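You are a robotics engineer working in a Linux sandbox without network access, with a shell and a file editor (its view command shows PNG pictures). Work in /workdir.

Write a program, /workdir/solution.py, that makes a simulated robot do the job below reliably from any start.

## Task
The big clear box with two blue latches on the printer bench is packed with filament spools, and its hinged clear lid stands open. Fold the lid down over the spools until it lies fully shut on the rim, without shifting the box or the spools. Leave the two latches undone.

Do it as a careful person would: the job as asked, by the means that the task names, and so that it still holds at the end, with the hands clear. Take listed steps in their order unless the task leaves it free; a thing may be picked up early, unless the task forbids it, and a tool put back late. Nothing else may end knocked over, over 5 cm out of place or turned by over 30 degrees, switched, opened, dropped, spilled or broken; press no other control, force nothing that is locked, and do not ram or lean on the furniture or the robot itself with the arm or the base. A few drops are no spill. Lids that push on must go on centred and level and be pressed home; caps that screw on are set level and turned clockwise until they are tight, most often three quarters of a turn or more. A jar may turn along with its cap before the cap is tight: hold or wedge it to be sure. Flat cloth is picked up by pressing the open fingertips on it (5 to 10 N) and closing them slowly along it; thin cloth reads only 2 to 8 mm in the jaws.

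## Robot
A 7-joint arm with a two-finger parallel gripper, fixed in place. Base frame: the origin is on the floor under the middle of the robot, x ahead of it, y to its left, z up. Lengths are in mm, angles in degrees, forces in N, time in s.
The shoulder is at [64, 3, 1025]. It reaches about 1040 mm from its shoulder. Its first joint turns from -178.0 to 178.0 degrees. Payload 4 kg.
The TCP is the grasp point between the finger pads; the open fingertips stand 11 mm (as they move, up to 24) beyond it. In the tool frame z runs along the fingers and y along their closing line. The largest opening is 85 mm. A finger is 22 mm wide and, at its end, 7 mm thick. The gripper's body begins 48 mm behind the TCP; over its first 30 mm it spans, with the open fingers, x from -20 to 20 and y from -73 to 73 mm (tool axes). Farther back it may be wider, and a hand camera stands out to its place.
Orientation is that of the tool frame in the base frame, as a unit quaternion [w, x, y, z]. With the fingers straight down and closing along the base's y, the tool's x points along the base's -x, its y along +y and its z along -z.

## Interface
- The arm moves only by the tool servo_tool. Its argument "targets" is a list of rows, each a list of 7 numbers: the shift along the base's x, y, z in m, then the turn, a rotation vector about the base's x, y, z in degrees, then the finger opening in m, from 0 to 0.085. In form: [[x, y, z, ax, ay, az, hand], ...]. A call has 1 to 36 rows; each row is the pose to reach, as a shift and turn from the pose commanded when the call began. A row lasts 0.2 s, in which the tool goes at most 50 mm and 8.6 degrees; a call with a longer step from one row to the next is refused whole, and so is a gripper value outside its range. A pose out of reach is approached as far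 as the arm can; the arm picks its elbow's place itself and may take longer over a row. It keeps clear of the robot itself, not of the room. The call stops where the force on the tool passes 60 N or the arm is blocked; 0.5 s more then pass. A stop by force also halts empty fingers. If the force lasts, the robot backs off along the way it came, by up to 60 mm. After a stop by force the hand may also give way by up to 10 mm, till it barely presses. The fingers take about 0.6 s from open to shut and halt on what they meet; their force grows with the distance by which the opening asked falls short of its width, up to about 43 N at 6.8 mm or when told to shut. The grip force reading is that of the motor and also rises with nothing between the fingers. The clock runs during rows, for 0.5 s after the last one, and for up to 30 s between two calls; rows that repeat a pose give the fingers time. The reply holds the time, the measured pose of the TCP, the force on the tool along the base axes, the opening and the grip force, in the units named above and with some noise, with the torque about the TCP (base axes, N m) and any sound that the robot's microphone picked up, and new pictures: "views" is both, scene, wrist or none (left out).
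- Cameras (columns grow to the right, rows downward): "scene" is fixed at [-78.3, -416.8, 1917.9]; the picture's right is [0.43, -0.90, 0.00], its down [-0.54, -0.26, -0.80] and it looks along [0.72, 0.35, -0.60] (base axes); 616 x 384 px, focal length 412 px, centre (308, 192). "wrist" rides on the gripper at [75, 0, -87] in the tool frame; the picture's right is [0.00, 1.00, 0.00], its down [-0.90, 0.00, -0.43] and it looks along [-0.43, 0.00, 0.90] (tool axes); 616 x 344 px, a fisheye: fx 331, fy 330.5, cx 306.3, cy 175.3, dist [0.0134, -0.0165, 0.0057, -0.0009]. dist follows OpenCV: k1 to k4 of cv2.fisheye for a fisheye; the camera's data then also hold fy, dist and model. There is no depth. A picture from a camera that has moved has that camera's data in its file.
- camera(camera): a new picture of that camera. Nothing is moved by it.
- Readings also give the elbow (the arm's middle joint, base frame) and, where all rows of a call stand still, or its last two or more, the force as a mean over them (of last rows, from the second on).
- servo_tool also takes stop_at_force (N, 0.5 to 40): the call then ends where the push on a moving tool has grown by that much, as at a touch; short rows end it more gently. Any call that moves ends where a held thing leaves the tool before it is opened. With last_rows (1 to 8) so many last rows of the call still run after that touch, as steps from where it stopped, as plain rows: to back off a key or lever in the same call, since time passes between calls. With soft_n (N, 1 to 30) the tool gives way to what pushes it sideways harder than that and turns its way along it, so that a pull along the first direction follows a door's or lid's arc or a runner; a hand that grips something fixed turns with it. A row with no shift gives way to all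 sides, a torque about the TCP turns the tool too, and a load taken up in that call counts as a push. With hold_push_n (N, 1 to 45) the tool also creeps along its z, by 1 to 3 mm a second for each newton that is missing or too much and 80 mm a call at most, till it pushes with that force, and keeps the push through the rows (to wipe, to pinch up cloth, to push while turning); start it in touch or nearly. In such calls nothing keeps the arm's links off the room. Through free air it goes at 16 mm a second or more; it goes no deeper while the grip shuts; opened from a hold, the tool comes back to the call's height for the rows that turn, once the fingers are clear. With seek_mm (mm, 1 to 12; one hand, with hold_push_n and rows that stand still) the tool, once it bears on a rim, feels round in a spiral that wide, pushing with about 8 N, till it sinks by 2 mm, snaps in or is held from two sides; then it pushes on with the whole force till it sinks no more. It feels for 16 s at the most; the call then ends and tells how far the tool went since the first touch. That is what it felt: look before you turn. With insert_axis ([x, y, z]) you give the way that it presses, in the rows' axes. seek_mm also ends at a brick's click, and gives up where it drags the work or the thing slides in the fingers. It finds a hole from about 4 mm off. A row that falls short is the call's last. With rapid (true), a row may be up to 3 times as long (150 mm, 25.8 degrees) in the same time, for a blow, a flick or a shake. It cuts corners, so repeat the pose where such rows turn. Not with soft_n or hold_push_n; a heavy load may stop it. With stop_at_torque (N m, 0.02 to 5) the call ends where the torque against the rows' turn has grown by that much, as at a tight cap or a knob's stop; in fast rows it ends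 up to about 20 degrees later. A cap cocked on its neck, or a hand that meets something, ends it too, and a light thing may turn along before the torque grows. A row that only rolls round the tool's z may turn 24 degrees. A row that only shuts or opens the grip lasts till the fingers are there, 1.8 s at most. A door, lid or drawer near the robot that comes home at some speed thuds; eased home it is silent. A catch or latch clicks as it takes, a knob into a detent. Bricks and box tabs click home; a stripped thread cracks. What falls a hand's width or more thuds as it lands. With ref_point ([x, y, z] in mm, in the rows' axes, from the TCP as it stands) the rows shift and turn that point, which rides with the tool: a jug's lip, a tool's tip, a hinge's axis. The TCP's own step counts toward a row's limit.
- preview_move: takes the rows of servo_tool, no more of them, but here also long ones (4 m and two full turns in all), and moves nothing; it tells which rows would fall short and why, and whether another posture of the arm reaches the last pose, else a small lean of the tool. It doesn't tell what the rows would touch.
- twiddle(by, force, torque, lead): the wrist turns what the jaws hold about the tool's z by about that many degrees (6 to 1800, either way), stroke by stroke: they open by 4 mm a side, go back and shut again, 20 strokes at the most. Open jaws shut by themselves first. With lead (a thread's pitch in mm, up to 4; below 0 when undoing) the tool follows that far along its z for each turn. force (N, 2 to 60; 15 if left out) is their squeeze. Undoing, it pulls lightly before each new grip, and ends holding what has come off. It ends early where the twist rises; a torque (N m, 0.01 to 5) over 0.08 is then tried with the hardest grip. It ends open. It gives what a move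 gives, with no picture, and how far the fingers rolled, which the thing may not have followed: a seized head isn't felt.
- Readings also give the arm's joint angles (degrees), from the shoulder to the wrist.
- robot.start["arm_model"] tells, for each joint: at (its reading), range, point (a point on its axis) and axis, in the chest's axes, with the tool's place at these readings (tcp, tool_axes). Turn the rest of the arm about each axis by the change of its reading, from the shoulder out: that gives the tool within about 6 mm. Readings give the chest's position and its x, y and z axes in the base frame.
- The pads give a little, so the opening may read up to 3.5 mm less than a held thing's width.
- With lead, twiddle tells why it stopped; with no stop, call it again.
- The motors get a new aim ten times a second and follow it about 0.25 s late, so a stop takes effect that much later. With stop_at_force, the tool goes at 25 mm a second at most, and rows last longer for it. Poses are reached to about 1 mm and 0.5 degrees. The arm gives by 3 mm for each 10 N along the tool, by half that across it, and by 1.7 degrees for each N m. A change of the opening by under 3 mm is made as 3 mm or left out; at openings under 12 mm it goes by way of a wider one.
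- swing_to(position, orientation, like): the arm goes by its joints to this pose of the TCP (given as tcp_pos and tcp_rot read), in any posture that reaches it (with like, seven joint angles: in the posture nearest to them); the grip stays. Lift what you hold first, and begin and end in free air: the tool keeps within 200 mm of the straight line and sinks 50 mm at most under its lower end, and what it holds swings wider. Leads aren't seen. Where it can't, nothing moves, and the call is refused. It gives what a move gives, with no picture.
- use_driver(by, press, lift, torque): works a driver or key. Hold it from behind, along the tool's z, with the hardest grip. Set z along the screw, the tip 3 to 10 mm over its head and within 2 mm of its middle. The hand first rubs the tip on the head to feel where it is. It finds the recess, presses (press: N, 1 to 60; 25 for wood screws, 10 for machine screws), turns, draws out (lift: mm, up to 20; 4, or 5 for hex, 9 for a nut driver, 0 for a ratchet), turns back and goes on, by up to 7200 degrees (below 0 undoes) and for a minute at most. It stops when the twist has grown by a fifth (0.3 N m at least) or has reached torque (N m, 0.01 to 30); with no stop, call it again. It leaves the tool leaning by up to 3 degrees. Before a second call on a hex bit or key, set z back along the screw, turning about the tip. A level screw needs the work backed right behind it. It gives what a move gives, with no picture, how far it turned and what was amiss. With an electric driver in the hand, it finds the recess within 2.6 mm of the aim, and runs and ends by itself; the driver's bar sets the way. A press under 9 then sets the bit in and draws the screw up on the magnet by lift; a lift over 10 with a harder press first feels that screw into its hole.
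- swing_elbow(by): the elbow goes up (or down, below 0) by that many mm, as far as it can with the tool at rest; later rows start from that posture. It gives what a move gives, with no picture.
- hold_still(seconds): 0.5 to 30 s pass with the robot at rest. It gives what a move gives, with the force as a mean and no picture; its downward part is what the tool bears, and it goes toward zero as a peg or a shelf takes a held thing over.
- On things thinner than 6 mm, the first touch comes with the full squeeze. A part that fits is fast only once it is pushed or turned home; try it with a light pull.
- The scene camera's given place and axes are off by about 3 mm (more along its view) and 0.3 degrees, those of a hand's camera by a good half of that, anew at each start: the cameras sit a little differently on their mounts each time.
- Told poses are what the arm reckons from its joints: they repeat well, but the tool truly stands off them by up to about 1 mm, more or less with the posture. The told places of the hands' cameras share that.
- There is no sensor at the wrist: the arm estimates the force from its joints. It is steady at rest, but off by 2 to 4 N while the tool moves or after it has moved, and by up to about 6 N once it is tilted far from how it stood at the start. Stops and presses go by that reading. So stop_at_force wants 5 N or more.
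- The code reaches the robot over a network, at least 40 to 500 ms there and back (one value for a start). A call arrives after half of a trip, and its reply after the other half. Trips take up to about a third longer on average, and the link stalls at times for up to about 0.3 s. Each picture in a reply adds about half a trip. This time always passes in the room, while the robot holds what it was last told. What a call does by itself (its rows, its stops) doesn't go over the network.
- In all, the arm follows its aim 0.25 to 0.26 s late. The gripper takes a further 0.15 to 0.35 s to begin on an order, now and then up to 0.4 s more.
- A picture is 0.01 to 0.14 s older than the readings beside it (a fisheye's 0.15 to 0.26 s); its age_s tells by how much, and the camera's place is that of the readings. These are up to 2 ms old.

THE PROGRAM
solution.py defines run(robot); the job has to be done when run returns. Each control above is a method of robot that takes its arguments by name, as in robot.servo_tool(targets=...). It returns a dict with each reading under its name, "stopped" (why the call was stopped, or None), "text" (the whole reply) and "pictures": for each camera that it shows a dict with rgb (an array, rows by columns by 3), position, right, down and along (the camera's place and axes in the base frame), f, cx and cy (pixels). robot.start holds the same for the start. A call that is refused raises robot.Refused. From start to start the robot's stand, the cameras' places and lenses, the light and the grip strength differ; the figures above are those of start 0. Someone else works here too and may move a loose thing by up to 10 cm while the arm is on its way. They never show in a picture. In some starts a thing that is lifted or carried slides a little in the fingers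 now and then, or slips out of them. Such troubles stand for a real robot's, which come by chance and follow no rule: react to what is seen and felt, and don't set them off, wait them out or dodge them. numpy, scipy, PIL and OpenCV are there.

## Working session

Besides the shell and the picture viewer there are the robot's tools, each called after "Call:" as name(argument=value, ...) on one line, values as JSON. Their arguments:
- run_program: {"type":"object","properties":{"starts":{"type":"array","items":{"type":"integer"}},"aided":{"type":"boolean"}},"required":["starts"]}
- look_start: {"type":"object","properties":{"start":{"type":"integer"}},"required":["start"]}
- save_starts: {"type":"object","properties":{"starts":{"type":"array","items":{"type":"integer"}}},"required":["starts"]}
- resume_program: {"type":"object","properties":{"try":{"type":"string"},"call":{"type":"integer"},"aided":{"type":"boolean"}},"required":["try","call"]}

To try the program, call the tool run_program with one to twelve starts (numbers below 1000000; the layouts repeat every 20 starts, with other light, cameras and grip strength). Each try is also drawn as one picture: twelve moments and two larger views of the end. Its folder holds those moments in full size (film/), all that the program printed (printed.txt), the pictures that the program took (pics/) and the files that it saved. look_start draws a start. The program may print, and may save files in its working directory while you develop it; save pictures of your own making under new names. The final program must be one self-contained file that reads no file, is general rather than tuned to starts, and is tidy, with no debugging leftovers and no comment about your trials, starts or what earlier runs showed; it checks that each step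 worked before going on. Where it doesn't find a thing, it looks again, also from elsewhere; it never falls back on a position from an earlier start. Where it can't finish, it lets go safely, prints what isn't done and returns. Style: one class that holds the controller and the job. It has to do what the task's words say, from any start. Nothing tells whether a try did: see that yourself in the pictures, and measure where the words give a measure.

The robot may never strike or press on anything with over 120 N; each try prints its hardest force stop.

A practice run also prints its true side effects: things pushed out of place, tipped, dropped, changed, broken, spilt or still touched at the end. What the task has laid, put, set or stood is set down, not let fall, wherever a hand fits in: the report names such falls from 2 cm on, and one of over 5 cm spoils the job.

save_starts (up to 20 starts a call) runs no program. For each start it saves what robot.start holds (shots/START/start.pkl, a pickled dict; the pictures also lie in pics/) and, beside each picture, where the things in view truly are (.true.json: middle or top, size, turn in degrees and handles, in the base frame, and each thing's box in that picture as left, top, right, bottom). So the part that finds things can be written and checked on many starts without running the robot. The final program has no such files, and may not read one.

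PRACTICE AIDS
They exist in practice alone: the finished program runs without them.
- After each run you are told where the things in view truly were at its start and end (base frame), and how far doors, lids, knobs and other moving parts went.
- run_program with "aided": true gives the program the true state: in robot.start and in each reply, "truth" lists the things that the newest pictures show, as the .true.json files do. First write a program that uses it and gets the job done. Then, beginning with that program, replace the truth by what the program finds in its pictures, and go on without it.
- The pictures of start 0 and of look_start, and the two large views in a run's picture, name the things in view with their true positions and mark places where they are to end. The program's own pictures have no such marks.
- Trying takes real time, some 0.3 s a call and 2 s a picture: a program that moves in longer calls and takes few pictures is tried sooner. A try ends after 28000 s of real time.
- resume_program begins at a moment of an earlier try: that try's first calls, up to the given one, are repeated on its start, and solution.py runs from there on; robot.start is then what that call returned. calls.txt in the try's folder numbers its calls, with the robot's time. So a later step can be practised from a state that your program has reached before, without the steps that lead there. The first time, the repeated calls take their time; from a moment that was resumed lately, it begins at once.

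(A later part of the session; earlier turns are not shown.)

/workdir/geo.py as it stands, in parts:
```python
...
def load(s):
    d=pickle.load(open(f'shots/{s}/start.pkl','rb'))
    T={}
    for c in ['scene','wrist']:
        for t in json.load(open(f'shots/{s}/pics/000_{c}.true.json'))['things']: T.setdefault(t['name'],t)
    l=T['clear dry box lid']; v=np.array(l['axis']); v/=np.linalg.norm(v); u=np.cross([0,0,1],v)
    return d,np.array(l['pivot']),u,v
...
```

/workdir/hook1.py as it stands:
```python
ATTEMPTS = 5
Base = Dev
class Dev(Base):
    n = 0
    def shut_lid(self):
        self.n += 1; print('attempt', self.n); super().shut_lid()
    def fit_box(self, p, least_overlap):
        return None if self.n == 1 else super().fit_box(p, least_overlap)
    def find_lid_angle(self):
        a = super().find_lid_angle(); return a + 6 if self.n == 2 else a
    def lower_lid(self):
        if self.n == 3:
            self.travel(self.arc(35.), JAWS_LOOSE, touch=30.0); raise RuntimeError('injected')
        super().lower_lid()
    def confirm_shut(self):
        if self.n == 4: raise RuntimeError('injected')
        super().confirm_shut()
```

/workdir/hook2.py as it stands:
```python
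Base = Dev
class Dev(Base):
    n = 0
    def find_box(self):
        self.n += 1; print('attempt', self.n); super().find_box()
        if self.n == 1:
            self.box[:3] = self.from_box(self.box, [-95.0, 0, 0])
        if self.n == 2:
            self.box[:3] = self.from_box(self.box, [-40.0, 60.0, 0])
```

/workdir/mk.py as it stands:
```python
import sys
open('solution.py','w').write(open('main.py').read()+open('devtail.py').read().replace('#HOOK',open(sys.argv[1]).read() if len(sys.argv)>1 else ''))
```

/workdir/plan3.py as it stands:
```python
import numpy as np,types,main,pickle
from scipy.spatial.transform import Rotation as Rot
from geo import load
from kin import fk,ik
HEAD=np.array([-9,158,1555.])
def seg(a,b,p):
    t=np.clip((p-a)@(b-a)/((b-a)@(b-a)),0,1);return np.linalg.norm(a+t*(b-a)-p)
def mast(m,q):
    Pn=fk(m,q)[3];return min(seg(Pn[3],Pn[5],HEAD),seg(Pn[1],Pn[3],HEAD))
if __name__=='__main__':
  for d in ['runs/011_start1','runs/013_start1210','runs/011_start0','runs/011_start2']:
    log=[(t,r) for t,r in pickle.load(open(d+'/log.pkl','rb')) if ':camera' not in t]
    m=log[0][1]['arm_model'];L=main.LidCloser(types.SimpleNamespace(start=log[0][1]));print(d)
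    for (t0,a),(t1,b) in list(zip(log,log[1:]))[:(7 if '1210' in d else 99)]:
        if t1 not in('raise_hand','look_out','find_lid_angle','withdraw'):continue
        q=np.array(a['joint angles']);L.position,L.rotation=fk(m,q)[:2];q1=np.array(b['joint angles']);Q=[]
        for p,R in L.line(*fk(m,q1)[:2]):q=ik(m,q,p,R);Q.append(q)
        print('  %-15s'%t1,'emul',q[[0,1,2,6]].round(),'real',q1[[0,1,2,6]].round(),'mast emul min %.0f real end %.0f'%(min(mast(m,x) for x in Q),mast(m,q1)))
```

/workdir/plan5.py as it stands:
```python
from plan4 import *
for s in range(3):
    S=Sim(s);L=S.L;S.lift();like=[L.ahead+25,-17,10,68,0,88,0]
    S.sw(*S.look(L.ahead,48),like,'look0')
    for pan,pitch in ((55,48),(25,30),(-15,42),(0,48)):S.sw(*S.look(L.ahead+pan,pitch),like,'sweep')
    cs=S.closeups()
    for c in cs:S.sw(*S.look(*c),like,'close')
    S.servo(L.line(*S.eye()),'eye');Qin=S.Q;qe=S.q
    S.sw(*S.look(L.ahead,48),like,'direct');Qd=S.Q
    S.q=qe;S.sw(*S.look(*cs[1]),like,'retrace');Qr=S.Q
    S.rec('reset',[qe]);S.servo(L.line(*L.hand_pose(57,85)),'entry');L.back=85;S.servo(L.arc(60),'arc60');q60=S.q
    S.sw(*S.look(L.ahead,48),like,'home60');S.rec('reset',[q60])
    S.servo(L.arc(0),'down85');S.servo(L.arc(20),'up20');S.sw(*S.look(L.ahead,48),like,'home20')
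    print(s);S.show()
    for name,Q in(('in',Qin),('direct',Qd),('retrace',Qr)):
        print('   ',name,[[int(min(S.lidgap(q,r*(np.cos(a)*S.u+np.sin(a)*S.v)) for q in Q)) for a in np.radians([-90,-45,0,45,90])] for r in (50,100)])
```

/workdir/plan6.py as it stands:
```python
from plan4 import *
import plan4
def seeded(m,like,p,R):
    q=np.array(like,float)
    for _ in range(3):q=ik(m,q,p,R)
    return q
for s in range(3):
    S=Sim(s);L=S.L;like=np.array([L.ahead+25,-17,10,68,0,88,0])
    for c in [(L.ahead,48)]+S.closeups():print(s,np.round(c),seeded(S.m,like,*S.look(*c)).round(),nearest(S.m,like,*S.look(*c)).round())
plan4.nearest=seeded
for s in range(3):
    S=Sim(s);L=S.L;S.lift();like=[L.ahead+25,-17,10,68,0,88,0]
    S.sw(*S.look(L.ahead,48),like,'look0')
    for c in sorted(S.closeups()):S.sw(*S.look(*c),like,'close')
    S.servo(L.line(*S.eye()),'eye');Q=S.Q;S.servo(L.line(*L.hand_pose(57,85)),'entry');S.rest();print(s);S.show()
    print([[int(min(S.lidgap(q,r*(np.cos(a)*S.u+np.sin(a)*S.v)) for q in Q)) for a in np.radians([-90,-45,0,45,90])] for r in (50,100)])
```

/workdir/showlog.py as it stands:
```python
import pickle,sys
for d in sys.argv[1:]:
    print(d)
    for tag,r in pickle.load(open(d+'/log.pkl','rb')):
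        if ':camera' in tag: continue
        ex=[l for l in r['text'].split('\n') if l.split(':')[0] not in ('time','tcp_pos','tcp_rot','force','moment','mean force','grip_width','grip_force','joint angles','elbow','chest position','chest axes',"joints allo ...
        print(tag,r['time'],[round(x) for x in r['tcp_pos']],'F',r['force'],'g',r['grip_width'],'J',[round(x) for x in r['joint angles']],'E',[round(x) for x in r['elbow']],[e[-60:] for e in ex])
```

Call:
run_program(starts=[0,1], aided=true)

```text
start 0: the program ran to its end; ended at 89 s after 38 calls; force stops 0; side effects: none; picture: runs/017_start0/film.png
truly, at the start (base frame, mm): clear dry box lid middle [728.0, -235.0, 1279.0], turned to 60.0 degrees (shut 0.0, open 88.0); clear dry box left latch middle [430.0, -45.0, 1087.0], turned to 100.0 degrees (shut 0.0, open 100.0); filament spool middle [660.0, -25.0, 968.0], turned -136.0 degrees; filament spool middle [660.0, -100.0, 968.0], turned -136.0 degrees; clear dry box middle [640.0, -235.0, 990.0], turned -90.0 degrees; filament spool middle [660.0, -215.0, 968.0], turned -136.0 degrees; clear dry box right latch middle [430.0, -425.0, 1087.0], turned to 100.0 degrees (shut 0.0, open 100.0)
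truly, at the end (base frame, mm): clear dry box lid middle [639.0, -235.0, 1124.0], turned to -0.0 degrees (shut 0.0, open 88.0); clear dry box left latch middle [430.0, -45.0, 1087.0], turned to 100.0 degrees (shut 0.0, open 100.0); clear dry box right latch middle [430.0, -425.0, 1087.0], turned to 100.0 degrees (shut 0.0, open 100.0); clear dry box middle [640.0, -235.0, 990.0], turned -90.0 degrees; filament spool middle [660.0, -215.0, 969.0], turned -177.0 degrees; filament spool middle [660.0, -325.0, 968.0], turned -126.0 degrees; filament spool middle [660.0, -100.0, 968.0], turned -126.0 degrees
truly, parts that move: clear dry box lid turns from 0 (shut) to 88 (open) degrees: 60 at the start, -0 to 60.5 on the way, -0 at the end; clear dry box left latch turns from 0 (shut) to 100 (open) degrees: 100 at the start, 100 to 100 on the way, 100 at the end; clear dry box right latch turns from 0 (shut) to 100 (open) degrees: 100 at the start, 100 to 100 on the way, 100 at the end
: 'clear dry box lid', 'centre': [639.0, -235.0, 1124.0], 'handles': [[438.0, -235.0, 1125.0]], 'moves': 'turns', 'axis': [0.0, 1.0, 0.0], 'pivot': [818.0, -235.0, 1125.0], 'now': -0.0, 'shut_open': [0.0, 88.0]}, {'name': 'clear dry box left latch', 'centre': [430.0, -45.0, 1087.0], 'handles': [[416.0, -45.0, 1082.0]], 'moves': 'turns', 'axis': [0.0, -1.0, 0.0], 'pivot': [459.0, -45.0, 1093.0], 'now': 100.0, 'shut_open': [0.0, 100.0]}, {'name': 'clear dry box right latch', 'centre': [430.0, -425.0, 1087.0], 'handles': [[416.0, -425.0, 1082.0]], 'moves': 'turns', 'axis': [0.0, -1.0, 0.0
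truth [{'name': 'clear dry box lid', 'centre': [639.0, -235.0, 1124.0], 'handles': [[438.0, -235.0, 1125.0]], 'moves': 'turns', 'axis': [0.0, 1.0, 0.0], 'pivot': [818.0, -235.0, 1125.0], 'now': -0.0, 'shut_open': [0.0, 88.0]}, {'name': 'clear dry box left latch', 'centre': [430.0, -45.0, 1087.0], 'handles': [[416.0, -45.0, 1082.0]], 'moves': 'turns', 'axis': [0.0, -1.0, 0.0], 'pivot': [459.0, -45.0, 1093.0], 'now': 100.0, 'shut_open': [0.0, 100.0]}, {'name': 'clear dry box right latch', 'centre': [430.0, -425.0, 1087.0], 'handles': [[416.0, -425.0, 1082.0]], 'moves': 'turns', 'axis': [0.0, -1.0, 0.0
truth [{'name': 'clear dry box lid', 'centre': [639.0, -235.0, 1124.0], 'handles': [[438.0, -235.0, 1125.0]], 'moves': 'turns', 'axis': [0.0, 1.0, 0.0], 'pivot': [818.0, -235.0, 1125.0], 'now': -0.0, 'shut_open': [0.0, 88.0]}, {'name': 'clear dry box left latch', 'centre': [430.0, -45.0, 1087.0], 'handles': [[416.0, -45.0, 1082.0]], 'moves': 'turns', 'axis': [0.0, -1.0, 0.0], 'pivot': [459.0, -45.0, 1093.0], 'now': 100.0, 'shut_open': [0.0, 100.0]}, {'name': 'clear dry box right latch', 'centre': [430.0, -425.0, 1087.0], 'handles': [[416.0, -425.0, 1082.0]], 'moves': 'turns', 'axis': [0.0, -1.0, 0.0
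handle [ 0.93 -0.7 ]
truth [{'name': 'clear dry box lid', 'centre': [639.0, -235.0, 1124.0], 'handles': [[438.0, -235.0, 1125.0]], 'moves': 'turns', 'axis': [0.0, 1.0, 0.0], 'pivot': [818.0, -235.0, 1125.0], 'now': -0.0, 'shut_open': [0.0, 88.0]}, {'name': 'clear dry box left latch', 'centre': [430.0, -45.0, 1087.0], 'handles': [[416.0, -45.0, 1082.0]], 'moves': 'turns', 'axis': [0.0, -1.0, 0.0], 'pivot': [459.0, -45.0, 1093.0], 'now': 100.0, 'shut_open': [0.0, 100.0]}, {'name': 'clear dry box right latch', 'centre': [430.0, -425.0, 1087.0], 'handles': [[416.0, -425.0, 1082.0]], 'moves': 'turns', 'axis': [0.0, -1.0, 0.0
Done: the lid lies shut and the hand is clear.
call heard: click

start 1: the program ran to its end; ended at 71 s after 38 calls; force stops 0; side effects: none; picture: runs/017_start1/film.png
truly, at the start (base frame, mm): clear dry box lid middle [667.0, -9.0, 1279.0], turned to 60.0 degrees (shut 0.0, open 88.0); clear dry box right latch middle [322.0, 67.0, 1087.0], turned to 100.0 degrees (shut 0.0, open 100.0); clear dry box middle [605.0, 53.0, 990.0], turned -135.0 degrees; filament spool middle [555.0, -25.0, 968.0], turned 179.0 degrees; filament spool middle [633.0, 53.0, 968.0], turned 179.0 degrees; clear dry box left latch middle [590.0, 336.0, 1087.0], turned to 100.0 degrees (shut 0.0, open 100.0); filament spool middle [477.0, -103.0, 968.0], turned 179.0 degrees; filament spool middle [714.0, 134.0, 968.0], turned 179.0 degrees; filament spool middle [767.0, 187.0, 968.0], turned 179.0 degrees; tied cable coil middle [813.0, -162.0, 1208.0], turned -135.0 degrees
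truly, at the end (base frame, mm): clear dry box lid middle [604.0, 53.0, 1124.0], turned to -0.0 degrees (shut 0.0, open 88.0); clear dry box right latch middle [322.0, 67.0, 1087.0], turned to 100.0 degrees (shut 0.0, open 100.0); clear dry box left latch middle [590.0, 336.0, 1087.0], turned to 100.0 degrees (shut 0.0, open 100.0); clear dry box middle [605.0, 53.0, 990.0], turned -135.0 degrees; filament spool middle [633.0, 53.0, 968.0], turned -171.0 degrees; filament spool middle [555.0, -25.0, 968.0], turned -171.0 degrees
truly, parts that move: clear dry box lid turns from 0 (shut) to 88 (open) degrees: 60 at the start, -0 to 60 on the way, -0 at the end; clear dry box right latch turns from 0 (shut) to 100 (open) degrees: 100 at the start, 100 to 100 on the way, 100 at the end; clear dry box left latch turns from 0 (shut) to 100 (open) degrees: 100 at the start, 100 to 100 on the way, 100 at the end
: 'clear dry box lid', 'centre': [604.0, 53.0, 1124.0], 'handles': [[462.0, 196.0, 1125.0]], 'moves': 'turns', 'axis': [0.71, 0.71, 0.0], 'pivot': [730.0, -73.0, 1125.0], 'now': -0.0, 'shut_open': [0.0, 88.0]}, {'name': 'clear dry box right latch', 'centre': [322.0, 67.0, 1087.0], 'handles': [[312.0, 77.0, 1082.0]], 'moves': 'turns', 'axis': [-0.71, -0.71, 0.0], 'pivot': [342.0, 47.0, 1093.0], 'now': 100.0, 'shut_open': [0.0, 100.0]}, {'name': 'clear dry box left latch', 'centre': [590.0, 336.0, 1087.0], 'handles': [[581.0, 346.0, 1082.0]], 'moves': 'turns', 'axis': [-0.71, -0.71, 0.0]
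truth [{'name': 'clear dry box lid', 'centre': [604.0, 53.0, 1124.0], 'handles': [[462.0, 196.0, 1125.0]], 'moves': 'turns', 'axis': [0.71, 0.71, 0.0], 'pivot': [730.0, -73.0, 1125.0], 'now': -0.0, 'shut_open': [0.0, 88.0]}, {'name': 'clear dry box right latch', 'centre': [322.0, 67.0, 1087.0], 'handles': [[312.0, 77.0, 1082.0]], 'moves': 'turns', 'axis': [-0.71, -0.71, 0.0], 'pivot': [342.0, 47.0, 1093.0], 'now': 100.0, 'shut_open': [0.0, 100.0]}, {'name': 'clear dry box left latch', 'centre': [590.0, 336.0, 1087.0], 'handles': [[581.0, 346.0, 1082.0]], 'moves': 'turns', 'axis': [-0.71, -0.71, 0.0]
truth [{'name': 'clear dry box lid', 'centre': [604.0, 53.0, 1124.0], 'handles': [[462.0, 196.0, 1125.0]], 'moves': 'turns', 'axis': [0.71, 0.71, 0.0], 'pivot': [730.0, -73.0, 1125.0], 'now': -0.0, 'shut_open': [0.0, 88.0]}, {'name': 'clear dry box right latch', 'centre': [322.0, 67.0, 1087.0], 'handles': [[312.0, 77.0, 1082.0]], 'moves': 'turns', 'axis': [-0.71, -0.71, 0.0], 'pivot': [342.0, 47.0, 1093.0], 'now': 100.0, 'shut_open': [0.0, 100.0]}, {'name': 'clear dry box left latch', 'centre': [590.0, 336.0, 1087.0], 'handles': [[581.0, 346.0, 1082.0]], 'moves': 'turns', 'axis': [-0.71, -0.71, 0.0]
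handle [ 0.91 -0.08]
truth [{'name': 'clear dry box lid', 'centre': [604.0, 53.0, 1124.0], 'handles': [[462.0, 196.0, 1125.0]], 'moves': 'turns', 'axis': [0.71, 0.71, 0.0], 'pivot': [730.0, -73.0, 1125.0], 'now': -0.0, 'shut_open': [0.0, 88.0]}, {'name': 'clear dry box right latch', 'centre': [322.0, 67.0, 1087.0], 'handles': [[312.0, 77.0, 1082.0]], 'moves': 'turns', 'axis': [-0.71, -0.71, 0.0], 'pivot': [342.0, 47.0, 1093.0], 'now': 100.0, 'shut_open': [0.0, 100.0]}, {'name': 'clear dry box left latch', 'centre': [590.0, 336.0, 1087.0], 'handles': [[581.0, 346.0, 1082.0]], 'moves': 'turns', 'axis': [-0.71, -0.71, 0.0]
Done: the lid lies shut and the hand is clear.
call heard: click
```

```bash
cd /workdir && python3 - <<'E'
import pickle
log=pickle.load(open('runs/017_start0/log.pkl','rb'))
print([k for k in log[1][1].keys()])
for t,r in log:
    tr=r.get('truth') or []
    print(t, r.get('time', r.get('time_s')), [(x['centre'], x.get('yaw'), x.get('tilt'), x['size']) for x in tr if 'spool' in x['name']][:3], [x['now'] for x in tr if 'lid' in x['name']])
E
ls runs/017_start0/pics | head -80; python3 showlog.py runs/017_start0; python3 showlog.py runs/017_start1
```

```text
['stopped', 'text', 'time', 'tcp_pos', 'tcp_rot', 'force', 'mean force', 'moment', 'grip_width', 'grip_force', 'joint angles', 'elbow', "joints allow a turn about the tool's z of", 'chest position', 'chest axes', 'truth', 'pictures']
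start 0.0 [([660.0, -25.0, 968.0], -136.0, 90, [198.0, 198.0, 65.0]), ([660.0, -100.0, 968.0], -136.0, 90, [198.0, 198.0, 65.0]), ([660.0, -215.0, 968.0], -136.0, 90, [198.0, 198.0, 65.0])] [60.0]
call 2.1 [([660.0, -25.0, 968.0], -136.0, 90, [198.0, 198.0, 65.0]), ([660.0, -100.0, 968.0], -136.0, 90, [198.0, 198.0, 65.0])] [60.0]
call:swing_to 10.5 [] [60.0]
call:camera None [] [60.0]
call:camera None [] [60.0]
call:swing_to 14.7 [] [60.0]
call:camera None [] [60.0]
call:swing_to 18.0 [] [60.0]
call:camera None [] [60.0]
call 33.2 [] [60.0]
call:camera None [] [60.0]
call 38.2 [] [60.0]
call 40.8 [] [60.0]
000_scene.json
000_scene.png
000_wrist.json
000_wrist.png
002_scene.json
002_scene.png
005_scene.json
005_scene.png
006_wrist.json
006_wrist.png
007_scene.json
007_scene.png
009_scene.json
009_scene.png
010_wrist.json
010_wrist.png
012_scene.json
012_scene.png
013_wrist.json
013_wrist.png
016_scene.json
016_scene.png
017_wrist.json
017_wrist.png
019_scene.json
019_scene.png
021_scene.json
021_scene.png
023_scene.json
023_scene.png
025_scene.json
025_scene.png
027_scene.json
027_scene.png
030_scene.json
030_scene.png
033_scene.json
033_scene.png
035_scene.json
035_scene.png
037_scene.json
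037_scene.png
039_scene.json
039_scene.png
040_wrist.json
040_wrist.png
042_scene.json
042_scene.png
runs/017_start0
start 0.0 [373, 18, 1129] F [0.0, 0.0, 0.0] g 85.1 J [128, -49, 54, 93, 42, 115, 114] E [260, -243, 1304] []
call 2.1 [373, 18, 1240] F [0.2, 0.4, 0.4] g 85.1 J [104, -32, 43, 84, 39, 106, 132] E [121, -214, 1382] []
call:swing_to 10.5 [396, 18, 1394] F [0.0, 0.6, 0.3] g 85.1 J [24, -17, 9, 68, 11, 87, -8] E [-48, -55, 1428] []
call:swing_to 14.7 [316, -214, 1450] F [1.8, -1.7, -0.2] g 85.1 J [-9, -16, -5, 68, 42, 90, -41] E [-58, 13, 1429] []
call:swing_to 18.0 [363, -28, 1371] F [0.7, -1.3, 0.2] g 85.1 J [18, -16, 6, 68, 15, 96, -17] E [-51, -41, 1428] []
call 33.2 [584, -222, 1502] F [0.5, -0.7, 0.1] g 85.1 J [13, 1, 47, 58, -23, 54, 20] E [75, -4, 1445] []
call 38.2 [538, -224, 1481] F [0.9, -1.3, -1.0] g 31.7 J [8, -2, 49, 60, -33, 64, -54] E [53, -9, 1446] []
call 40.8 [553, -224, 1490] F [2.0, -0.9, -0.1] g 31.7 J [6, 2, 51, 56, -38, 66, -54] E [79, -6, 1445] []
call 45.5 [619, -234, 1460] F [0.5, -0.4, 0.1] g 31.7 J [6, 10, 56, 56, -48, 64, -50] E [141, 0, 1438] []
call 49.2 [620, -234, 1459] F [2.4, -1.3, -0.9] g 9.6 J [6, 10, 56, 56, -48, 64, -50] E [142, 0, 1438] []
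call 52.6 [619, -234, 1460] F [0.9, 0.1, 1.0] g 14.1 J [6, 10, 56, 56, -48, 63, -50] E [139, 0, 1438] []
call 69.4 [432, -234, 1153] F [0.4, -2.0, -3.3] g 14.4 J [21, -26, 56, 125, -25, 19, -31] E [-107, -74, 1404] []
call 75.4 [434, -234, 1126] F [2.1, 0.2, 1.8] g 14.4 J [28, -28, 62, 129, -26, 14, -28] E [-105, -96, 1400] ['heard: click', "ose now lies on the row's line, as far along as the tool got"]
call 78.1 [432, -234, 1125] F [-0.9, -0.6, -1.2] g 32.3 J [27, -28, 62, 128, -26, 14, -28] E [-105, -93, 1401] []
call 81.4 [370, -225, 1163] F [-0.2, -1.0, -0.1] g 32.3 J [6, -32, 47, 126, -21, 28, -32] E [-160, -30, 1383] []
call 84.0 [368, -225, 1170] F [-0.1, -0.5, 0.3] g 85.1 J [4, -32, 46, 125, -21, 30, -33] E [-160, -24, 1383] []
call 88.2 [388, -225, 1296] F [1.1, -0.6, -0.8] g 85.1 J [-2, -28, 37, 106, -22, 45, -42] E [-134, -1, 1398] []
runs/017_start1
start 0.0 [484, 108, 1130] F [0.0, 0.0, 0.0] g 85.1 J [-7, 20, -33, 70, 11, 93, 156] E [199, -23, 1421] []
call 2.0 [484, 108, 1240] F [0.7, -0.6, 0.4] g 85.1 J [-13, 8, -33, 67, 5, 89, 162] E [109, -18, 1442] []
call:swing_to 11.4 [381, 80, 1395] F [1.7, 0.0, 0.4] g 85.1 J [35, -18, 9, 69, 9, 87, -7] E [-42, -77, 1426] []
call:swing_to 13.2 [351, 76, 1371] F [3.2, 0.9, -0.5] g 85.1 J [36, -18, 10, 69, 9, 94, -7] E [-40, -81, 1425] []
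call:swing_to 15.4 [390, 182, 1457] F [3.9, 1.6, -0.6] g 85.1 J [34, -17, 9, 68, -8, 73, 11] E [-40, -74, 1427] []
call 24.8 [546, 74, 1501] F [2.5, 2.4, 0.0] g 85.1 J [9, -4, -21, 63, 44, 65, -40] E [32, -10, 1445] []
call 28.8 [512, 110, 1477] F [3.5, 0.4, 1.2] g 31.7 J [25, 7, -32, 55, 70, 94, 23] E [103, 13, 1443] []
call 30.9 [525, 98, 1488] F [3.5, 1.8, 0.8] g 31.7 J [23, 7, -31, 52, 69, 93, 26] E [109, 14, 1443] []
call 35.3 [584, 67, 1460] F [3.2, 1.9, 2.1] g 31.7 J [15, 8, -27, 56, 63, 81, 26] E [119, 10, 1441] []
call 37.6 [584, 67, 1460] F [2.5, 2.1, 2.1] g 9.9 J [15, 8, -27, 56, 64, 81, 26] E [118, 9, 1441] []
call 40.0 [584, 67, 1460] F [3.2, 1.8, 2.1] g 13.9 J [15, 8, -27, 56, 64, 81, 26] E [118, 9, 1441] []
call 56.5 [451, 202, 1150] F [2.7, 1.5, -1.9] g 14.5 J [33, 13, -39, 106, 69, 87, -37] E [140, 43, 1436] []
call 61.0 [451, 201, 1130] F [3.1, 1.0, 2.5] g 14.5 J [33, 14, -39, 108, 69, 85, -41] E [148, 49, 1433] ['heard: click', "ose now lies on the row's line, as far along as the tool got"]
call 63.2 [450, 202, 1130] F [2.5, 0.8, 1.1] g 32.3 J [33, 14, -39, 108, 69, 86, -41] E [148, 50, 1433] []
call 66.0 [394, 230, 1165] F [2.8, 1.7, 1.1] g 32.3 J [41, 13, -42, 103, 64, 96, -40] E [135, 56, 1435] []
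call 67.5 [394, 231, 1167] F [1.9, 0.9, 1.1] g 85.1 J [41, 14, -42, 101, 64, 97, -39] E [136, 57, 1435] []
call 71.0 [408, 216, 1294] F [2.5, 0.9, -0.7] g 85.1 J [39, 8, -40, 85, 68, 103, -17] E [109, 31, 1442] []Traceback (most recent call last):
  File "<stdin>", line 6, in <module>
KeyError: 'size'
```

```bash
cd /workdir && python3 - <<'E'
from PIL import Image
import glob
for st,box in (('0',(240,190,500,384)),('1',(130,120,450,384))):
    d=f'runs/017_start{st}/pics/'
    fs=sorted(glob.glob(d+'*scene.png'))
    sel=[fs[0],fs[2],fs[6],fs[-1]]
    print(sel)
    ims=[Image.open(f).crop(box).resize(((box[2]-box[0])*2,(box[3]-box[1])*2),Image.LANCZOS) for f in sel]
    w,h=ims[0].size
    o=Image.new('RGB',(2*w,2*h))
    for i,m in enumerate(ims): o.paste(m,((i%2)*w,(i//2)*h))
    o.save(f'pics/spools{st}.png')
E
grep -n -i "mast" plan6.py plan5.py plan4.py plan3.py | head -20
python3 - <<'E'
import re
for st in '01':
    for l in open(f'/workdir/runs/017_start{st}/printed.txt'):
        if l.startswith('truth'):
            print(st, re.findall(r"'now': [-\d.]+",l)[:1], re.findall(r"spool', 'centre': (\[[^\]]*\]), 'size': [^\]]*\], 'yaw': ([-\d.]+)",l))
E
```

```text
['runs/017_start0/pics/000_scene.png', 'runs/017_start0/pics/005_scene.png', 'runs/017_start0/pics/016_scene.png', 'runs/017_start0/pics/042_scene.png']
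['runs/017_start1/pics/000_scene.png', 'runs/017_start1/pics/005_scene.png', 'runs/017_start1/pics/016_scene.png', 'runs/017_start1/pics/041_scene.png']
plan4.py:5:from plan3 import mast
plan4.py:22:        S.rows.append((tag,S.q.round().astype(int).tolist(),E[-1].round().astype(int).tolist(),int(((E-S.P)@S.u).min()),int(min(mast(S.m,a) for a in Q)),int(min(map(S.lidgap,Q))),int(np.abs(Q[:,[0,2,4,6]]).max()),int(Q[:,5].min()),int(Q[:,5].max())))
plan4.py:41:        for r in S.rows:print('  %-8s %-34s E%-20s u%4d mast%4d lid%4d Jmax%4d J6 %d..%d'%tuple(map(lambda x:x if not isinstance(x,list) else str(x),r)))
plan4.py:50:        print(s,off,'u',min(r[3] for r in S.rows[2:]),'mast',min(r[4] for r in S.rows),'Jmax',max(r[6] for r in S.rows[2:]),'J6min',min(r[7] for r in S.rows))
plan3.py:8:def mast(m,q):
plan3.py:18:        print('  %-15s'%t1,'emul',q[[0,1,2,6]].round(),'real',q1[[0,1,2,6]].round(),'mast emul min %.0f real end %.0f'%(min(mast(m,x) for x in Q),mast(m,q1)))
0 ["'now': 60.0"] [('[660.0, -25.0, 968.0]', '-136.0')]
0 ["'now': 60.0"] []
0 ["'now': 60.0"] []
0 ["'now': 60.0"] []
0 ["'now': 60.0"] []
0 ["'now': 60.0"] []
0 ["'now': 60.0"] []
0 ["'now': 60.0"] []
0 ["'now': 60.3"] []
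0 ["'now': 60.5"] []
0 ["'now': 3.1"] []
0 ["'now': -0.0"] []
0 ["'now': -0.0"] []
0 ["'now': -0.0"] []
0 ["'now': -0.0"] []
0 ["'now': -0.0"] []
1 ["'now': 60.0"] []
1 ["'now': 60.0"] []
1 ["'now': 60.0"] []
1 ["'now': 60.0"] []
1 ["'now': 60.0"] []
1 ["'now': 60.0"] []
1 ["'now': 60.0"] []
1 ["'now': 60.0"] []
1 ["'now': 60.0"] []
1 ["'now': 60.0"] []
1 ["'now': 2.2"] []
1 ["'now': -0.0"] []
1 ["'now': -0.0"] []
1 ["'now': -0.0"] []
1 ["'now': -0.0"] []
1 ["'now': -0.0"] []
```

View /workdir/pics/spools0.png

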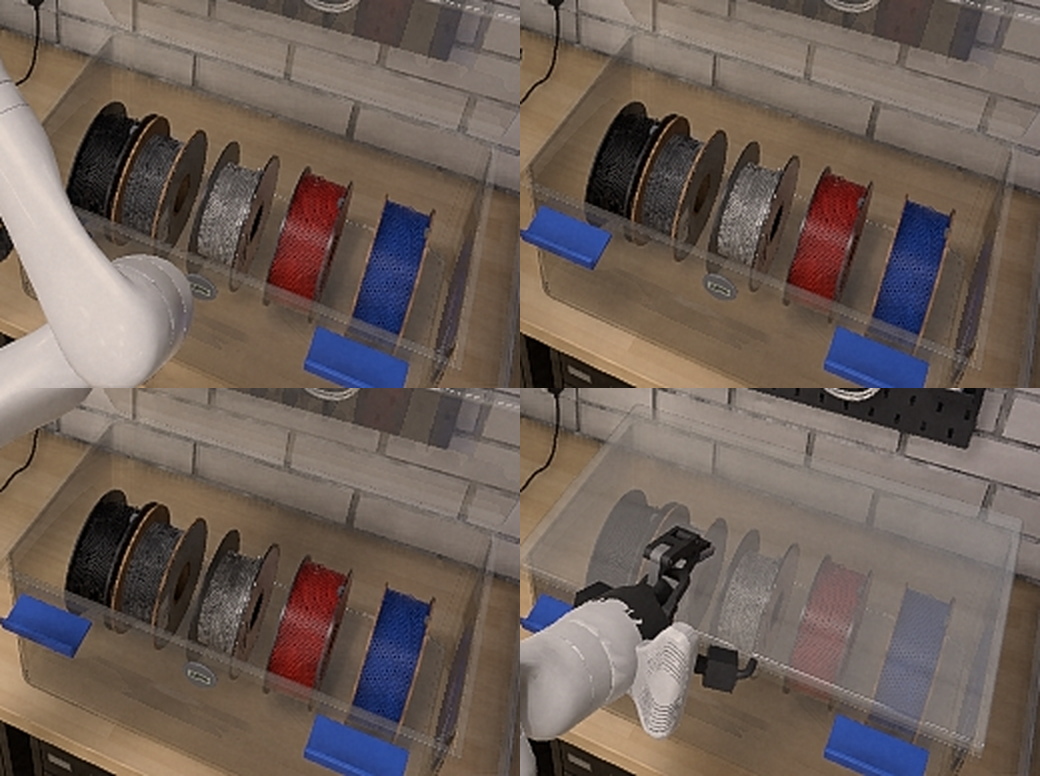

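```bash
cd /workdir && python3 - <<'E'
import pickle, cv2, glob, numpy as np
for st in '01':
    log=pickle.load(open(f'runs/017_start{st}/log.pkl','rb'))
    for t,r in log:
        tr=r.get('truth') or []
        sp=[(x['centre'], x.get('yaw'), x.get('tilt')) for x in tr if x['name']=='filament spool']
        if sp: print(st,t, r.get('time'), sp[:3], [x['now'] for x in tr if 'lid' in x['name']])
fs=sorted(glob.glob('runs/017_start0/pics/*scene.png'))
a,b=cv2.imread(fs[2]),cv2.imread(fs[-1])
box=(335,255,465,365)
def prep(m):
    c=m[box[1]:box[3],box[0]:box[2]].astype(np.float32)
    c=(c-c.min())/(c.max()-c.min())*255
    return cv2.resize(c,None,fx=5,fy=5,interpolation=cv2.INTER_CUBIC).clip(0,255).astype(np.uint8)
cv2.imwrite('pics/spoolzoom.png',np.hstack([prep(a),prep(b)]))
for name,(x0,y0,x1,y1) in dict(red=(378,268,422,335),blue=(420,283,458,345),silver=(345,255,382,315)).items():
    def e(m):
        g=m.astype(np.float32); return cv2.GaussianBlur(g,(0,0),.8)-cv2.GaussianBlur(g,(0,0),4)
    r=cv2.matchTemplate(e(b)[y0-6:y1+6,x0-6:x1+6],e(a)[y0:y1,x0:x1],cv2.TM_CCOEFF_NORMED)
    print(name,cv2.minMaxLoc(r)[1],np.subtract(cv2.minMaxLoc(r)[3],6))
E
```

```text
0 start 0.0 [([660.0, -25.0, 968.0], -136.0, 90), ([660.0, -100.0, 968.0], -136.0, 90), ([660.0, -215.0, 968.0], -136.0, 90)] [60.0]
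0 call 2.1 [([660.0, -25.0, 968.0], -136.0, 90), ([660.0, -100.0, 968.0], -136.0, 90)] [60.0]
0 call 69.4 [([660.0, -215.0, 969.0], -175.0, 90), ([660.0, -325.0, 968.0], -145.0, 90), ([660.0, -100.0, 968.0], -145.0, 90)] [3.1]
0 call 75.4 [([660.0, -215.0, 969.0], -177.0, 90), ([660.0, -325.0, 968.0], -94.0, 90), ([660.0, -100.0, 968.0], -94.0, 90)] [-0.0]
0 call 78.1 [([660.0, -215.0, 969.0], -177.0, 90), ([660.0, -325.0, 968.0], -143.0, 90), ([660.0, -100.0, 968.0], -143.0, 90)] [-0.0]
0 call 81.4 [([660.0, -215.0, 969.0], -177.0, 90), ([660.0, -325.0, 968.0], -126.0, 90), ([660.0, -100.0, 968.0], -126.0, 90)] [-0.0]
0 call 84.0 [([660.0, -215.0, 969.0], -177.0, 90), ([660.0, -325.0, 968.0], -126.0, 90), ([660.0, -100.0, 968.0], -126.0, 90)] [-0.0]
0 call:camera None [([660.0, -215.0, 969.0], -177.0, 90), ([660.0, -325.0, 968.0], -126.0, 90), ([660.0, -100.0, 968.0], -126.0, 90)] [-0.0]
0 call 88.2 [([660.0, -215.0, 969.0], -177.0, 90), ([660.0, -325.0, 968.0], -126.0, 90), ([660.0, -100.0, 968.0], -126.0, 90)] [-0.0]
1 start 0.0 [([555.0, -25.0, 968.0], 179.0, 90), ([633.0, 53.0, 968.0], 179.0, 90), ([477.0, -103.0, 968.0], 179.0, 90)] [60.0]
1 call 2.0 [([555.0, -25.0, 968.0], 179.0, 90), ([633.0, 53.0, 968.0], 179.0, 90), ([477.0, -103.0, 968.0], 179.0, 90)] [60.0]
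1 call 56.5 [([633.0, 53.0, 968.0], 172.0, 90), ([555.0, -25.0, 968.0], 172.0, 90), ([714.0, 134.0, 968.0], 172.0, 90)] [2.2]
1 call 61.0 [([633.0, 53.0, 968.0], -150.0, 90), ([555.0, -25.0, 968.0], -150.0, 90), ([714.0, 134.0, 968.0], -150.0, 90)] [-0.0]
1 call 63.2 [([633.0, 53.0, 968.0], -171.0, 90), ([555.0, -25.0, 968.0], -171.0, 90), ([714.0, 134.0, 968.0], -171.0, 90)] [-0.0]
1 call 66.0 [([633.0, 53.0, 968.0], -171.0, 90), ([555.0, -25.0, 968.0], -171.0, 90), ([714.0, 134.0, 968.0], -171.0, 90)] [-0.0]
1 call 67.5 [([633.0, 53.0, 968.0], -171.0, 90), ([555.0, -25.0, 968.0], -171.0, 90), ([714.0, 134.0, 968.0], -171.0, 90)] [-0.0]
1 call:camera None [([633.0, 53.0, 968.0], -171.0, 90), ([555.0, -25.0, 968.0], -171.0, 90), ([714.0, 134.0, 968.0], -171.0, 90)] [-0.0]
1 call 71.0 [([633.0, 53.0, 968.0], -171.0, 90), ([555.0, -25.0, 968.0], -171.0, 90)] [-0.0]
red 0.7550486922264099 [ 0 -1]
blue 0.9124833941459656 [0 0]
silver 0.868506669998169 [0 0]
```

View /workdir/pics/spoolzoom.png

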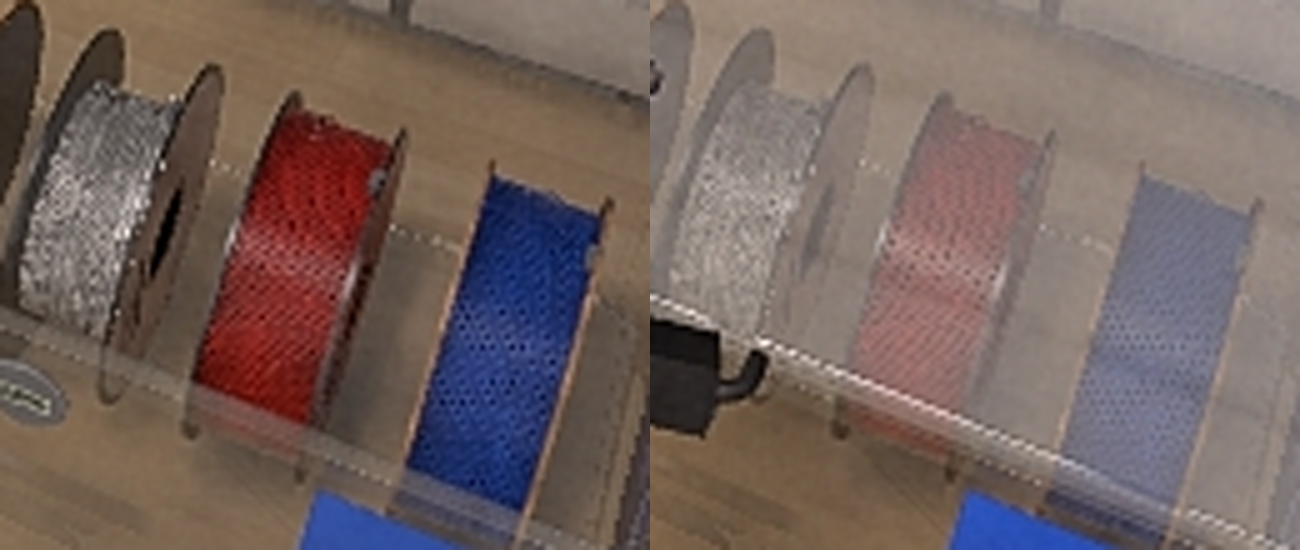

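```bash
cd /workdir && python3 mk.py hook1.py && python3 -c "import solution" && sed -n 1,20p plan3.py
```

```text
import numpy as np,types,main,pickle
from scipy.spatial.transform import Rotation as Rot
from geo import load
from kin import fk,ik
HEAD=np.array([-9,158,1555.])
def seg(a,b,p):
    t=np.clip((p-a)@(b-a)/((b-a)@(b-a)),0,1);return np.linalg.norm(a+t*(b-a)-p)
def mast(m,q):
    Pn=fk(m,q)[3];return min(seg(Pn[3],Pn[5],HEAD),seg(Pn[1],Pn[3],HEAD))
if __name__=='__main__':
  for d in ['runs/011_start1','runs/013_start1210','runs/011_start0','runs/011_start2']:
    log=[(t,r) for t,r in pickle.load(open(d+'/log.pkl','rb')) if ':camera' not in t]
    m=log[0][1]['arm_model'];L=main.LidCloser(types.SimpleNamespace(start=log[0][1]));print(d)
    for (t0,a),(t1,b) in list(zip(log,log[1:]))[:(7 if '1210' in d else 99)]:
        if t1 not in('raise_hand','look_out','find_lid_angle','withdraw'):continue
        q=np.array(a['joint angles']);L.position,L.rotation=fk(m,q)[:2];q1=np.array(b['joint angles']);Q=[]
        for p,R in L.line(*fk(m,q1)[:2]):q=ik(m,q,p,R);Q.append(q)
        print('  %-15s'%t1,'emul',q[[0,1,2,6]].round(),'real',q1[[0,1,2,6]].round(),'mast emul min %.0f real end %.0f'%(min(mast(m,x) for x in Q),mast(m,q1)))
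```

Call:
run_program(starts=[0,1,2])

```text
start 0: the program ran to its end; ended at 276 s after 93 calls; force stops 0; side effects: none; picture: runs/018_start0/film.png
truly, at the start (base frame, mm): clear dry box lid middle [728.0, -235.0, 1279.0], turned to 60.0 degrees (shut 0.0, open 88.0); clear dry box left latch middle [430.0, -45.0, 1087.0], turned to 100.0 degrees (shut 0.0, open 100.0); filament spool middle [660.0, -25.0, 968.0], turned -136.0 degrees; filament spool middle [660.0, -100.0, 968.0], turned -136.0 degrees; clear dry box middle [640.0, -235.0, 990.0], turned -90.0 degrees; filament spool middle [660.0, -215.0, 968.0], turned -136.0 degrees; clear dry box right latch middle [430.0, -425.0, 1087.0], turned to 100.0 degrees (shut 0.0, open 100.0)
truly, at the end (base frame, mm): clear dry box lid middle [639.0, -235.0, 1124.0], turned to -0.0 degrees (shut 0.0, open 88.0); clear dry box left latch middle [430.0, -45.0, 1087.0], turned to 100.0 degrees (shut 0.0, open 100.0); clear dry box right latch middle [430.0, -425.0, 1087.0], turned to 100.0 degrees (shut 0.0, open 100.0); clear dry box middle [640.0, -235.0, 990.0], turned -90.0 degrees; filament spool middle [660.0, -215.0, 969.0], turned -178.0 degrees; filament spool middle [660.0, -325.0, 969.0], turned -177.0 degrees; filament spool middle [660.0, -100.0, 969.0], turned -178.0 degrees
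truly, parts that move: clear dry box lid turns from 0 (shut) to 88 (open) degrees: 60 at the start, -0 to 60.1 on the way, -0 at the end; clear dry box left latch turns from 0 (shut) to 100 (open) degrees: 100 at the start, 100 to 100 on the way, 100 at the end; clear dry box right latch turns from 0 (shut) to 100 (open) degrees: 100 at the start, 100 to 100 on the way, 100 at the end
attempt 1
Step shut_lid failed: the two blue latches were not found
attempt 2
box ([821.7, -233.0, 1129.4, 180.0], [0.95, 0.91, 0.93, 0.84])
box ([821.4, -235.9, 1127.9, 180.1], [0.93, 0.97, 0.93])
handle [ 0.99 59.77]
Step shut_lid failed: the jaws shut to 0.0 mm, which is not the handle
attempt 3
box ([821.7, -233.8, 1129.0, 179.9], [0.94, 0.91, 0.93, 0.85])
box ([821.5, -235.3, 1128.1, 180.1], [0.92, 0.97, 0.91])
handle [ 0.98 58.47]
Step shut_lid failed: injected
attempt 4
box ([821.5, -233.3, 1128.9, 180.0], [0.94, 0.9, 0.93, 0.85])
box ([821.2, -235.7, 1128.1, 180.1], [0.94, 0.97, 0.92])
handle [ 0.99 58.55]
Step shut_lid failed: injected
attempt 5
box ([822.1, -233.1, 1129.0, 180.0], [0.93, 0.89, 0.92, 0.84])
box ([821.8, -235.3, 1128.0, 180.1], [0.92, 0.97, 0.91])
handle [ 0.34 63.85]
handle [ 0.43 50.3 ]
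handle [ 0.5  41.62]
handle [ 0.92 -1.38]
handle [ 0.94 -0.7 ]
Done: the lid lies shut and the hand is clear.
press_home heard: click

start 1: the program ran to its end; ended at 224 s after 93 calls; force stops 0; side effects: none; picture: runs/018_start1/film.png
truly, at the start (base frame, mm): clear dry box lid middle [667.0, -9.0, 1279.0], turned to 60.0 degrees (shut 0.0, open 88.0); clear dry box right latch middle [322.0, 67.0, 1087.0], turned to 100.0 degrees (shut 0.0, open 100.0); clear dry box middle [605.0, 53.0, 990.0], turned -135.0 degrees; filament spool middle [555.0, -25.0, 968.0], turned 179.0 degrees; filament spool middle [633.0, 53.0, 968.0], turned 179.0 degrees; clear dry box left latch middle [590.0, 336.0, 1087.0], turned to 100.0 degrees (shut 0.0, open 100.0); filament spool middle [477.0, -103.0, 968.0], turned 179.0 degrees; filament spool middle [714.0, 134.0, 968.0], turned 179.0 degrees; filament spool middle [767.0, 187.0, 968.0], turned 179.0 degrees; tied cable coil middle [813.0, -162.0, 1208.0], turned -135.0 degrees
truly, at the end (base frame, mm): clear dry box lid middle [604.0, 53.0, 1124.0], turned to -0.0 degrees (shut 0.0, open 88.0); clear dry box right latch middle [322.0, 67.0, 1087.0], turned to 100.0 degrees (shut 0.0, open 100.0); clear dry box left latch middle [591.0, 336.0, 1087.0], turned to 100.0 degrees (shut 0.0, open 100.0); clear dry box middle [605.0, 53.0, 990.0], turned -135.0 degrees; filament spool middle [633.0, 53.0, 969.0], turned 139.0 degrees; filament spool middle [555.0, -25.0, 969.0], turned 139.0 degrees
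truly, parts that move: clear dry box lid turns from 0 (shut) to 88 (open) degrees: 60 at the start, -0 to 60 on the way, -0 at the end; clear dry box right latch turns from 0 (shut) to 100 (open) degrees: 100 at the start, 100 to 100 on the way, 100 at the end; clear dry box left latch turns from 0 (shut) to 100 (open) degrees: 100 at the start, 100 to 100 on the way, 100 at the end
attempt 1
Step shut_lid failed: the two blue latches were not found
attempt 2
box ([732.2, -69.8, 1129.6, 134.8], [0.78, 0.86, 0.84, 0.88])
box ([728.0, -71.6, 1126.1, 134.9], [0.95, 0.95, 0.92])
handle [ 0.97 60.15]
Step shut_lid failed: the jaws shut to 0.0 mm, which is not the handle
attempt 3
box ([732.4, -71.0, 1128.3, 134.7], [0.8, 0.87, 0.84, 0.88])
box ([727.9, -72.0, 1126.3, 134.9], [0.95, 0.95, 0.92])
handle [ 0.95 58.77]
Step shut_lid failed: injected
attempt 4
box ([732.6, -70.7, 1128.6, 134.8], [0.82, 0.87, 0.84, 0.89])
box ([728.4, -71.7, 1126.1, 134.9], [0.94, 0.95, 0.92])
handle [ 0.91 58.3 ]
Step shut_lid failed: injected
attempt 5
box ([732.4, -70.9, 1128.4, 134.7], [0.8, 0.87, 0.85, 0.88])
box ([728.5, -71.2, 1126.9, 134.9], [0.95, 0.95, 0.92])
handle [ 0.37 59.38]
handle [ 0.45 50.3 ]
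handle [ 0.47 41.55]
handle [0.88 0.38]
handle [ 0.87 -0.23]
Done: the lid lies shut and the hand is clear.
press_home heard: click

start 2: the program ran to its end; ended at 265 s after 105 calls; force stops 0; side effects: none; picture: runs/018_start2/film.png
truly, at the start (base frame, mm): clear dry box lid middle [716.0, 313.0, 1279.0], turned to 60.0 degrees (shut 0.0, open 88.0); clear dry box right latch middle [640.0, -32.0, 1087.0], turned to 100.0 degrees (shut 0.0, open 100.0); clear dry box left latch middle [371.0, 237.0, 1087.0], turned to 100.0 degrees (shut 0.0, open 100.0); filament spool middle [732.0, 202.0, 968.0], turned -91.0 degrees; clear dry box middle [654.0, 251.0, 990.0], turned -45.0 degrees; filament spool middle [810.0, 124.0, 968.0], turned -91.0 degrees; filament spool middle [654.0, 279.0, 968.0], turned -91.0 degrees
truly, at the end (base frame, mm): clear dry box lid middle [654.0, 251.0, 1124.0], turned to -0.0 degrees (shut 0.0, open 88.0); clear dry box left latch middle [371.0, 237.0, 1087.0], turned to 100.0 degrees (shut 0.0, open 100.0); clear dry box right latch middle [640.0, -32.0, 1087.0], turned to 100.0 degrees (shut 0.0, open 100.0); clear dry box middle [654.0, 251.0, 990.0], turned -45.0 degrees; filament spool middle [654.0, 279.0, 969.0], turned -134.0 degrees; filament spool middle [732.0, 202.0, 969.0], turned -134.0 degrees; filament spool middle [573.0, 361.0, 969.0], turned -134.0 degrees
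truly, parts that move: clear dry box lid turns from 0 (shut) to 88 (open) degrees: 60 at the start, -0 to 60 on the way, -0 at the end; clear dry box right latch turns from 0 (shut) to 100 (open) degrees: 100 at the start, 100 to 100 on the way, 100 at the end; clear dry box left latch turns from 0 (shut) to 100 (open) degrees: 100 at the start, 100 to 100 on the way, 100 at the end
attempt 1
Step shut_lid failed: the two blue latches were not found
attempt 2
box None
box ([778.0, 384.0, 1124.8, -134.5], [0.91, 0.82, 0.97, 0.95, 0.91, 0.82])
box ([778.3, 382.0, 1126.9, -134.7], [0.93, 0.97, 0.87])
handle [ 0.98 59.85]
Step shut_lid failed: the jaws shut to 0.0 mm, which is not the handle
attempt 3
box None
box ([779.8, 380.8, 1125.4, -135.0], [0.92, 0.89, 0.98, 0.95, 0.92, 0.89])
box ([778.2, 381.5, 1125.5, -134.8], [0.9, 0.97, 0.93])
handle [ 0.98 58.7 ]
Step shut_lid failed: injected
attempt 4
box None
box ([779.5, 381.2, 1125.1, -134.9], [0.92, 0.89, 0.98, 0.94, 0.92, 0.89])
box ([778.1, 382.4, 1126.4, -134.7], [0.95, 0.98, 0.88])
handle [ 0.93 58.3 ]
Step shut_lid failed: injected
attempt 5
box None
box ([779.9, 381.0, 1125.0, -135.0], [0.9, 0.89, 0.97, 0.95, 0.92, 0.89])
box ([778.4, 382.2, 1126.0, -134.7], [0.95, 0.97, 0.88])
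handle [ 0.34 63.92]
handle [ 0.47 50.62]
handle [ 0.54 41.92]
handle [0.9 0. ]
handle [0.94 0.08]
Done: the lid lies shut and the hand is clear.
press_home heard: click
```

```bash
cd /workdir && python3 - <<'E'
import pickle, numpy as np
from plan3 import mast
for d in ['017_start0','017_start1','018_start0','018_start1','018_start2']:
    log=[(t,r) for t,r in pickle.load(open(f'runs/{d}/log.pkl','rb')) if 'joint angles' in r]
    m=log[0][1]['arm_model']
    c=[(round(mast(m,np.array(r['joint angles']))),t,round(r['joint angles'][0])) for t,r in log]
    print(d,sorted(c)[:4],'maxJ1',max(x[2] for x in c[2:]), 'maxF',max(np.linalg.norm(r['force']) for t,r in log).round(1))
E
python3 mk.py hook2.py && python3 -c "import solution"
```

```text
017_start0 [(162, 'call:swing_to', -9), (192, 'call:swing_to', 18), (200, 'call:swing_to', 24), (209, 'call', 8)] maxJ1 28 maxF 3.9
017_start1 [(178, 'call', 9), (180, 'call', 39), (188, 'call', 25), (195, 'call', 23)] maxJ1 41 maxF 4.3
018_start0 [(162, 'look_out:swing_to', -9), (162, 'look_out:swing_to', -8), (163, 'look_out:swing_to', -9), (164, 'look_out:swing_to', -7)] maxJ1 55 maxF 7.8
018_start1 [(170, 'find_lid_angle', 32), (174, 'find_lid_angle', 39), (177, 'find_lid_angle', 10), (178, 'find_lid_angle', 10)] maxJ1 63 maxF 5.4
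018_start2 [(188, 'look_out:swing_to', 2), (195, 'look_out:swing_to', 8), (197, 'look_out:swing_to', 8), (197, 'look_out:swing_to', 9)] maxJ1 71 maxF 7.2
```

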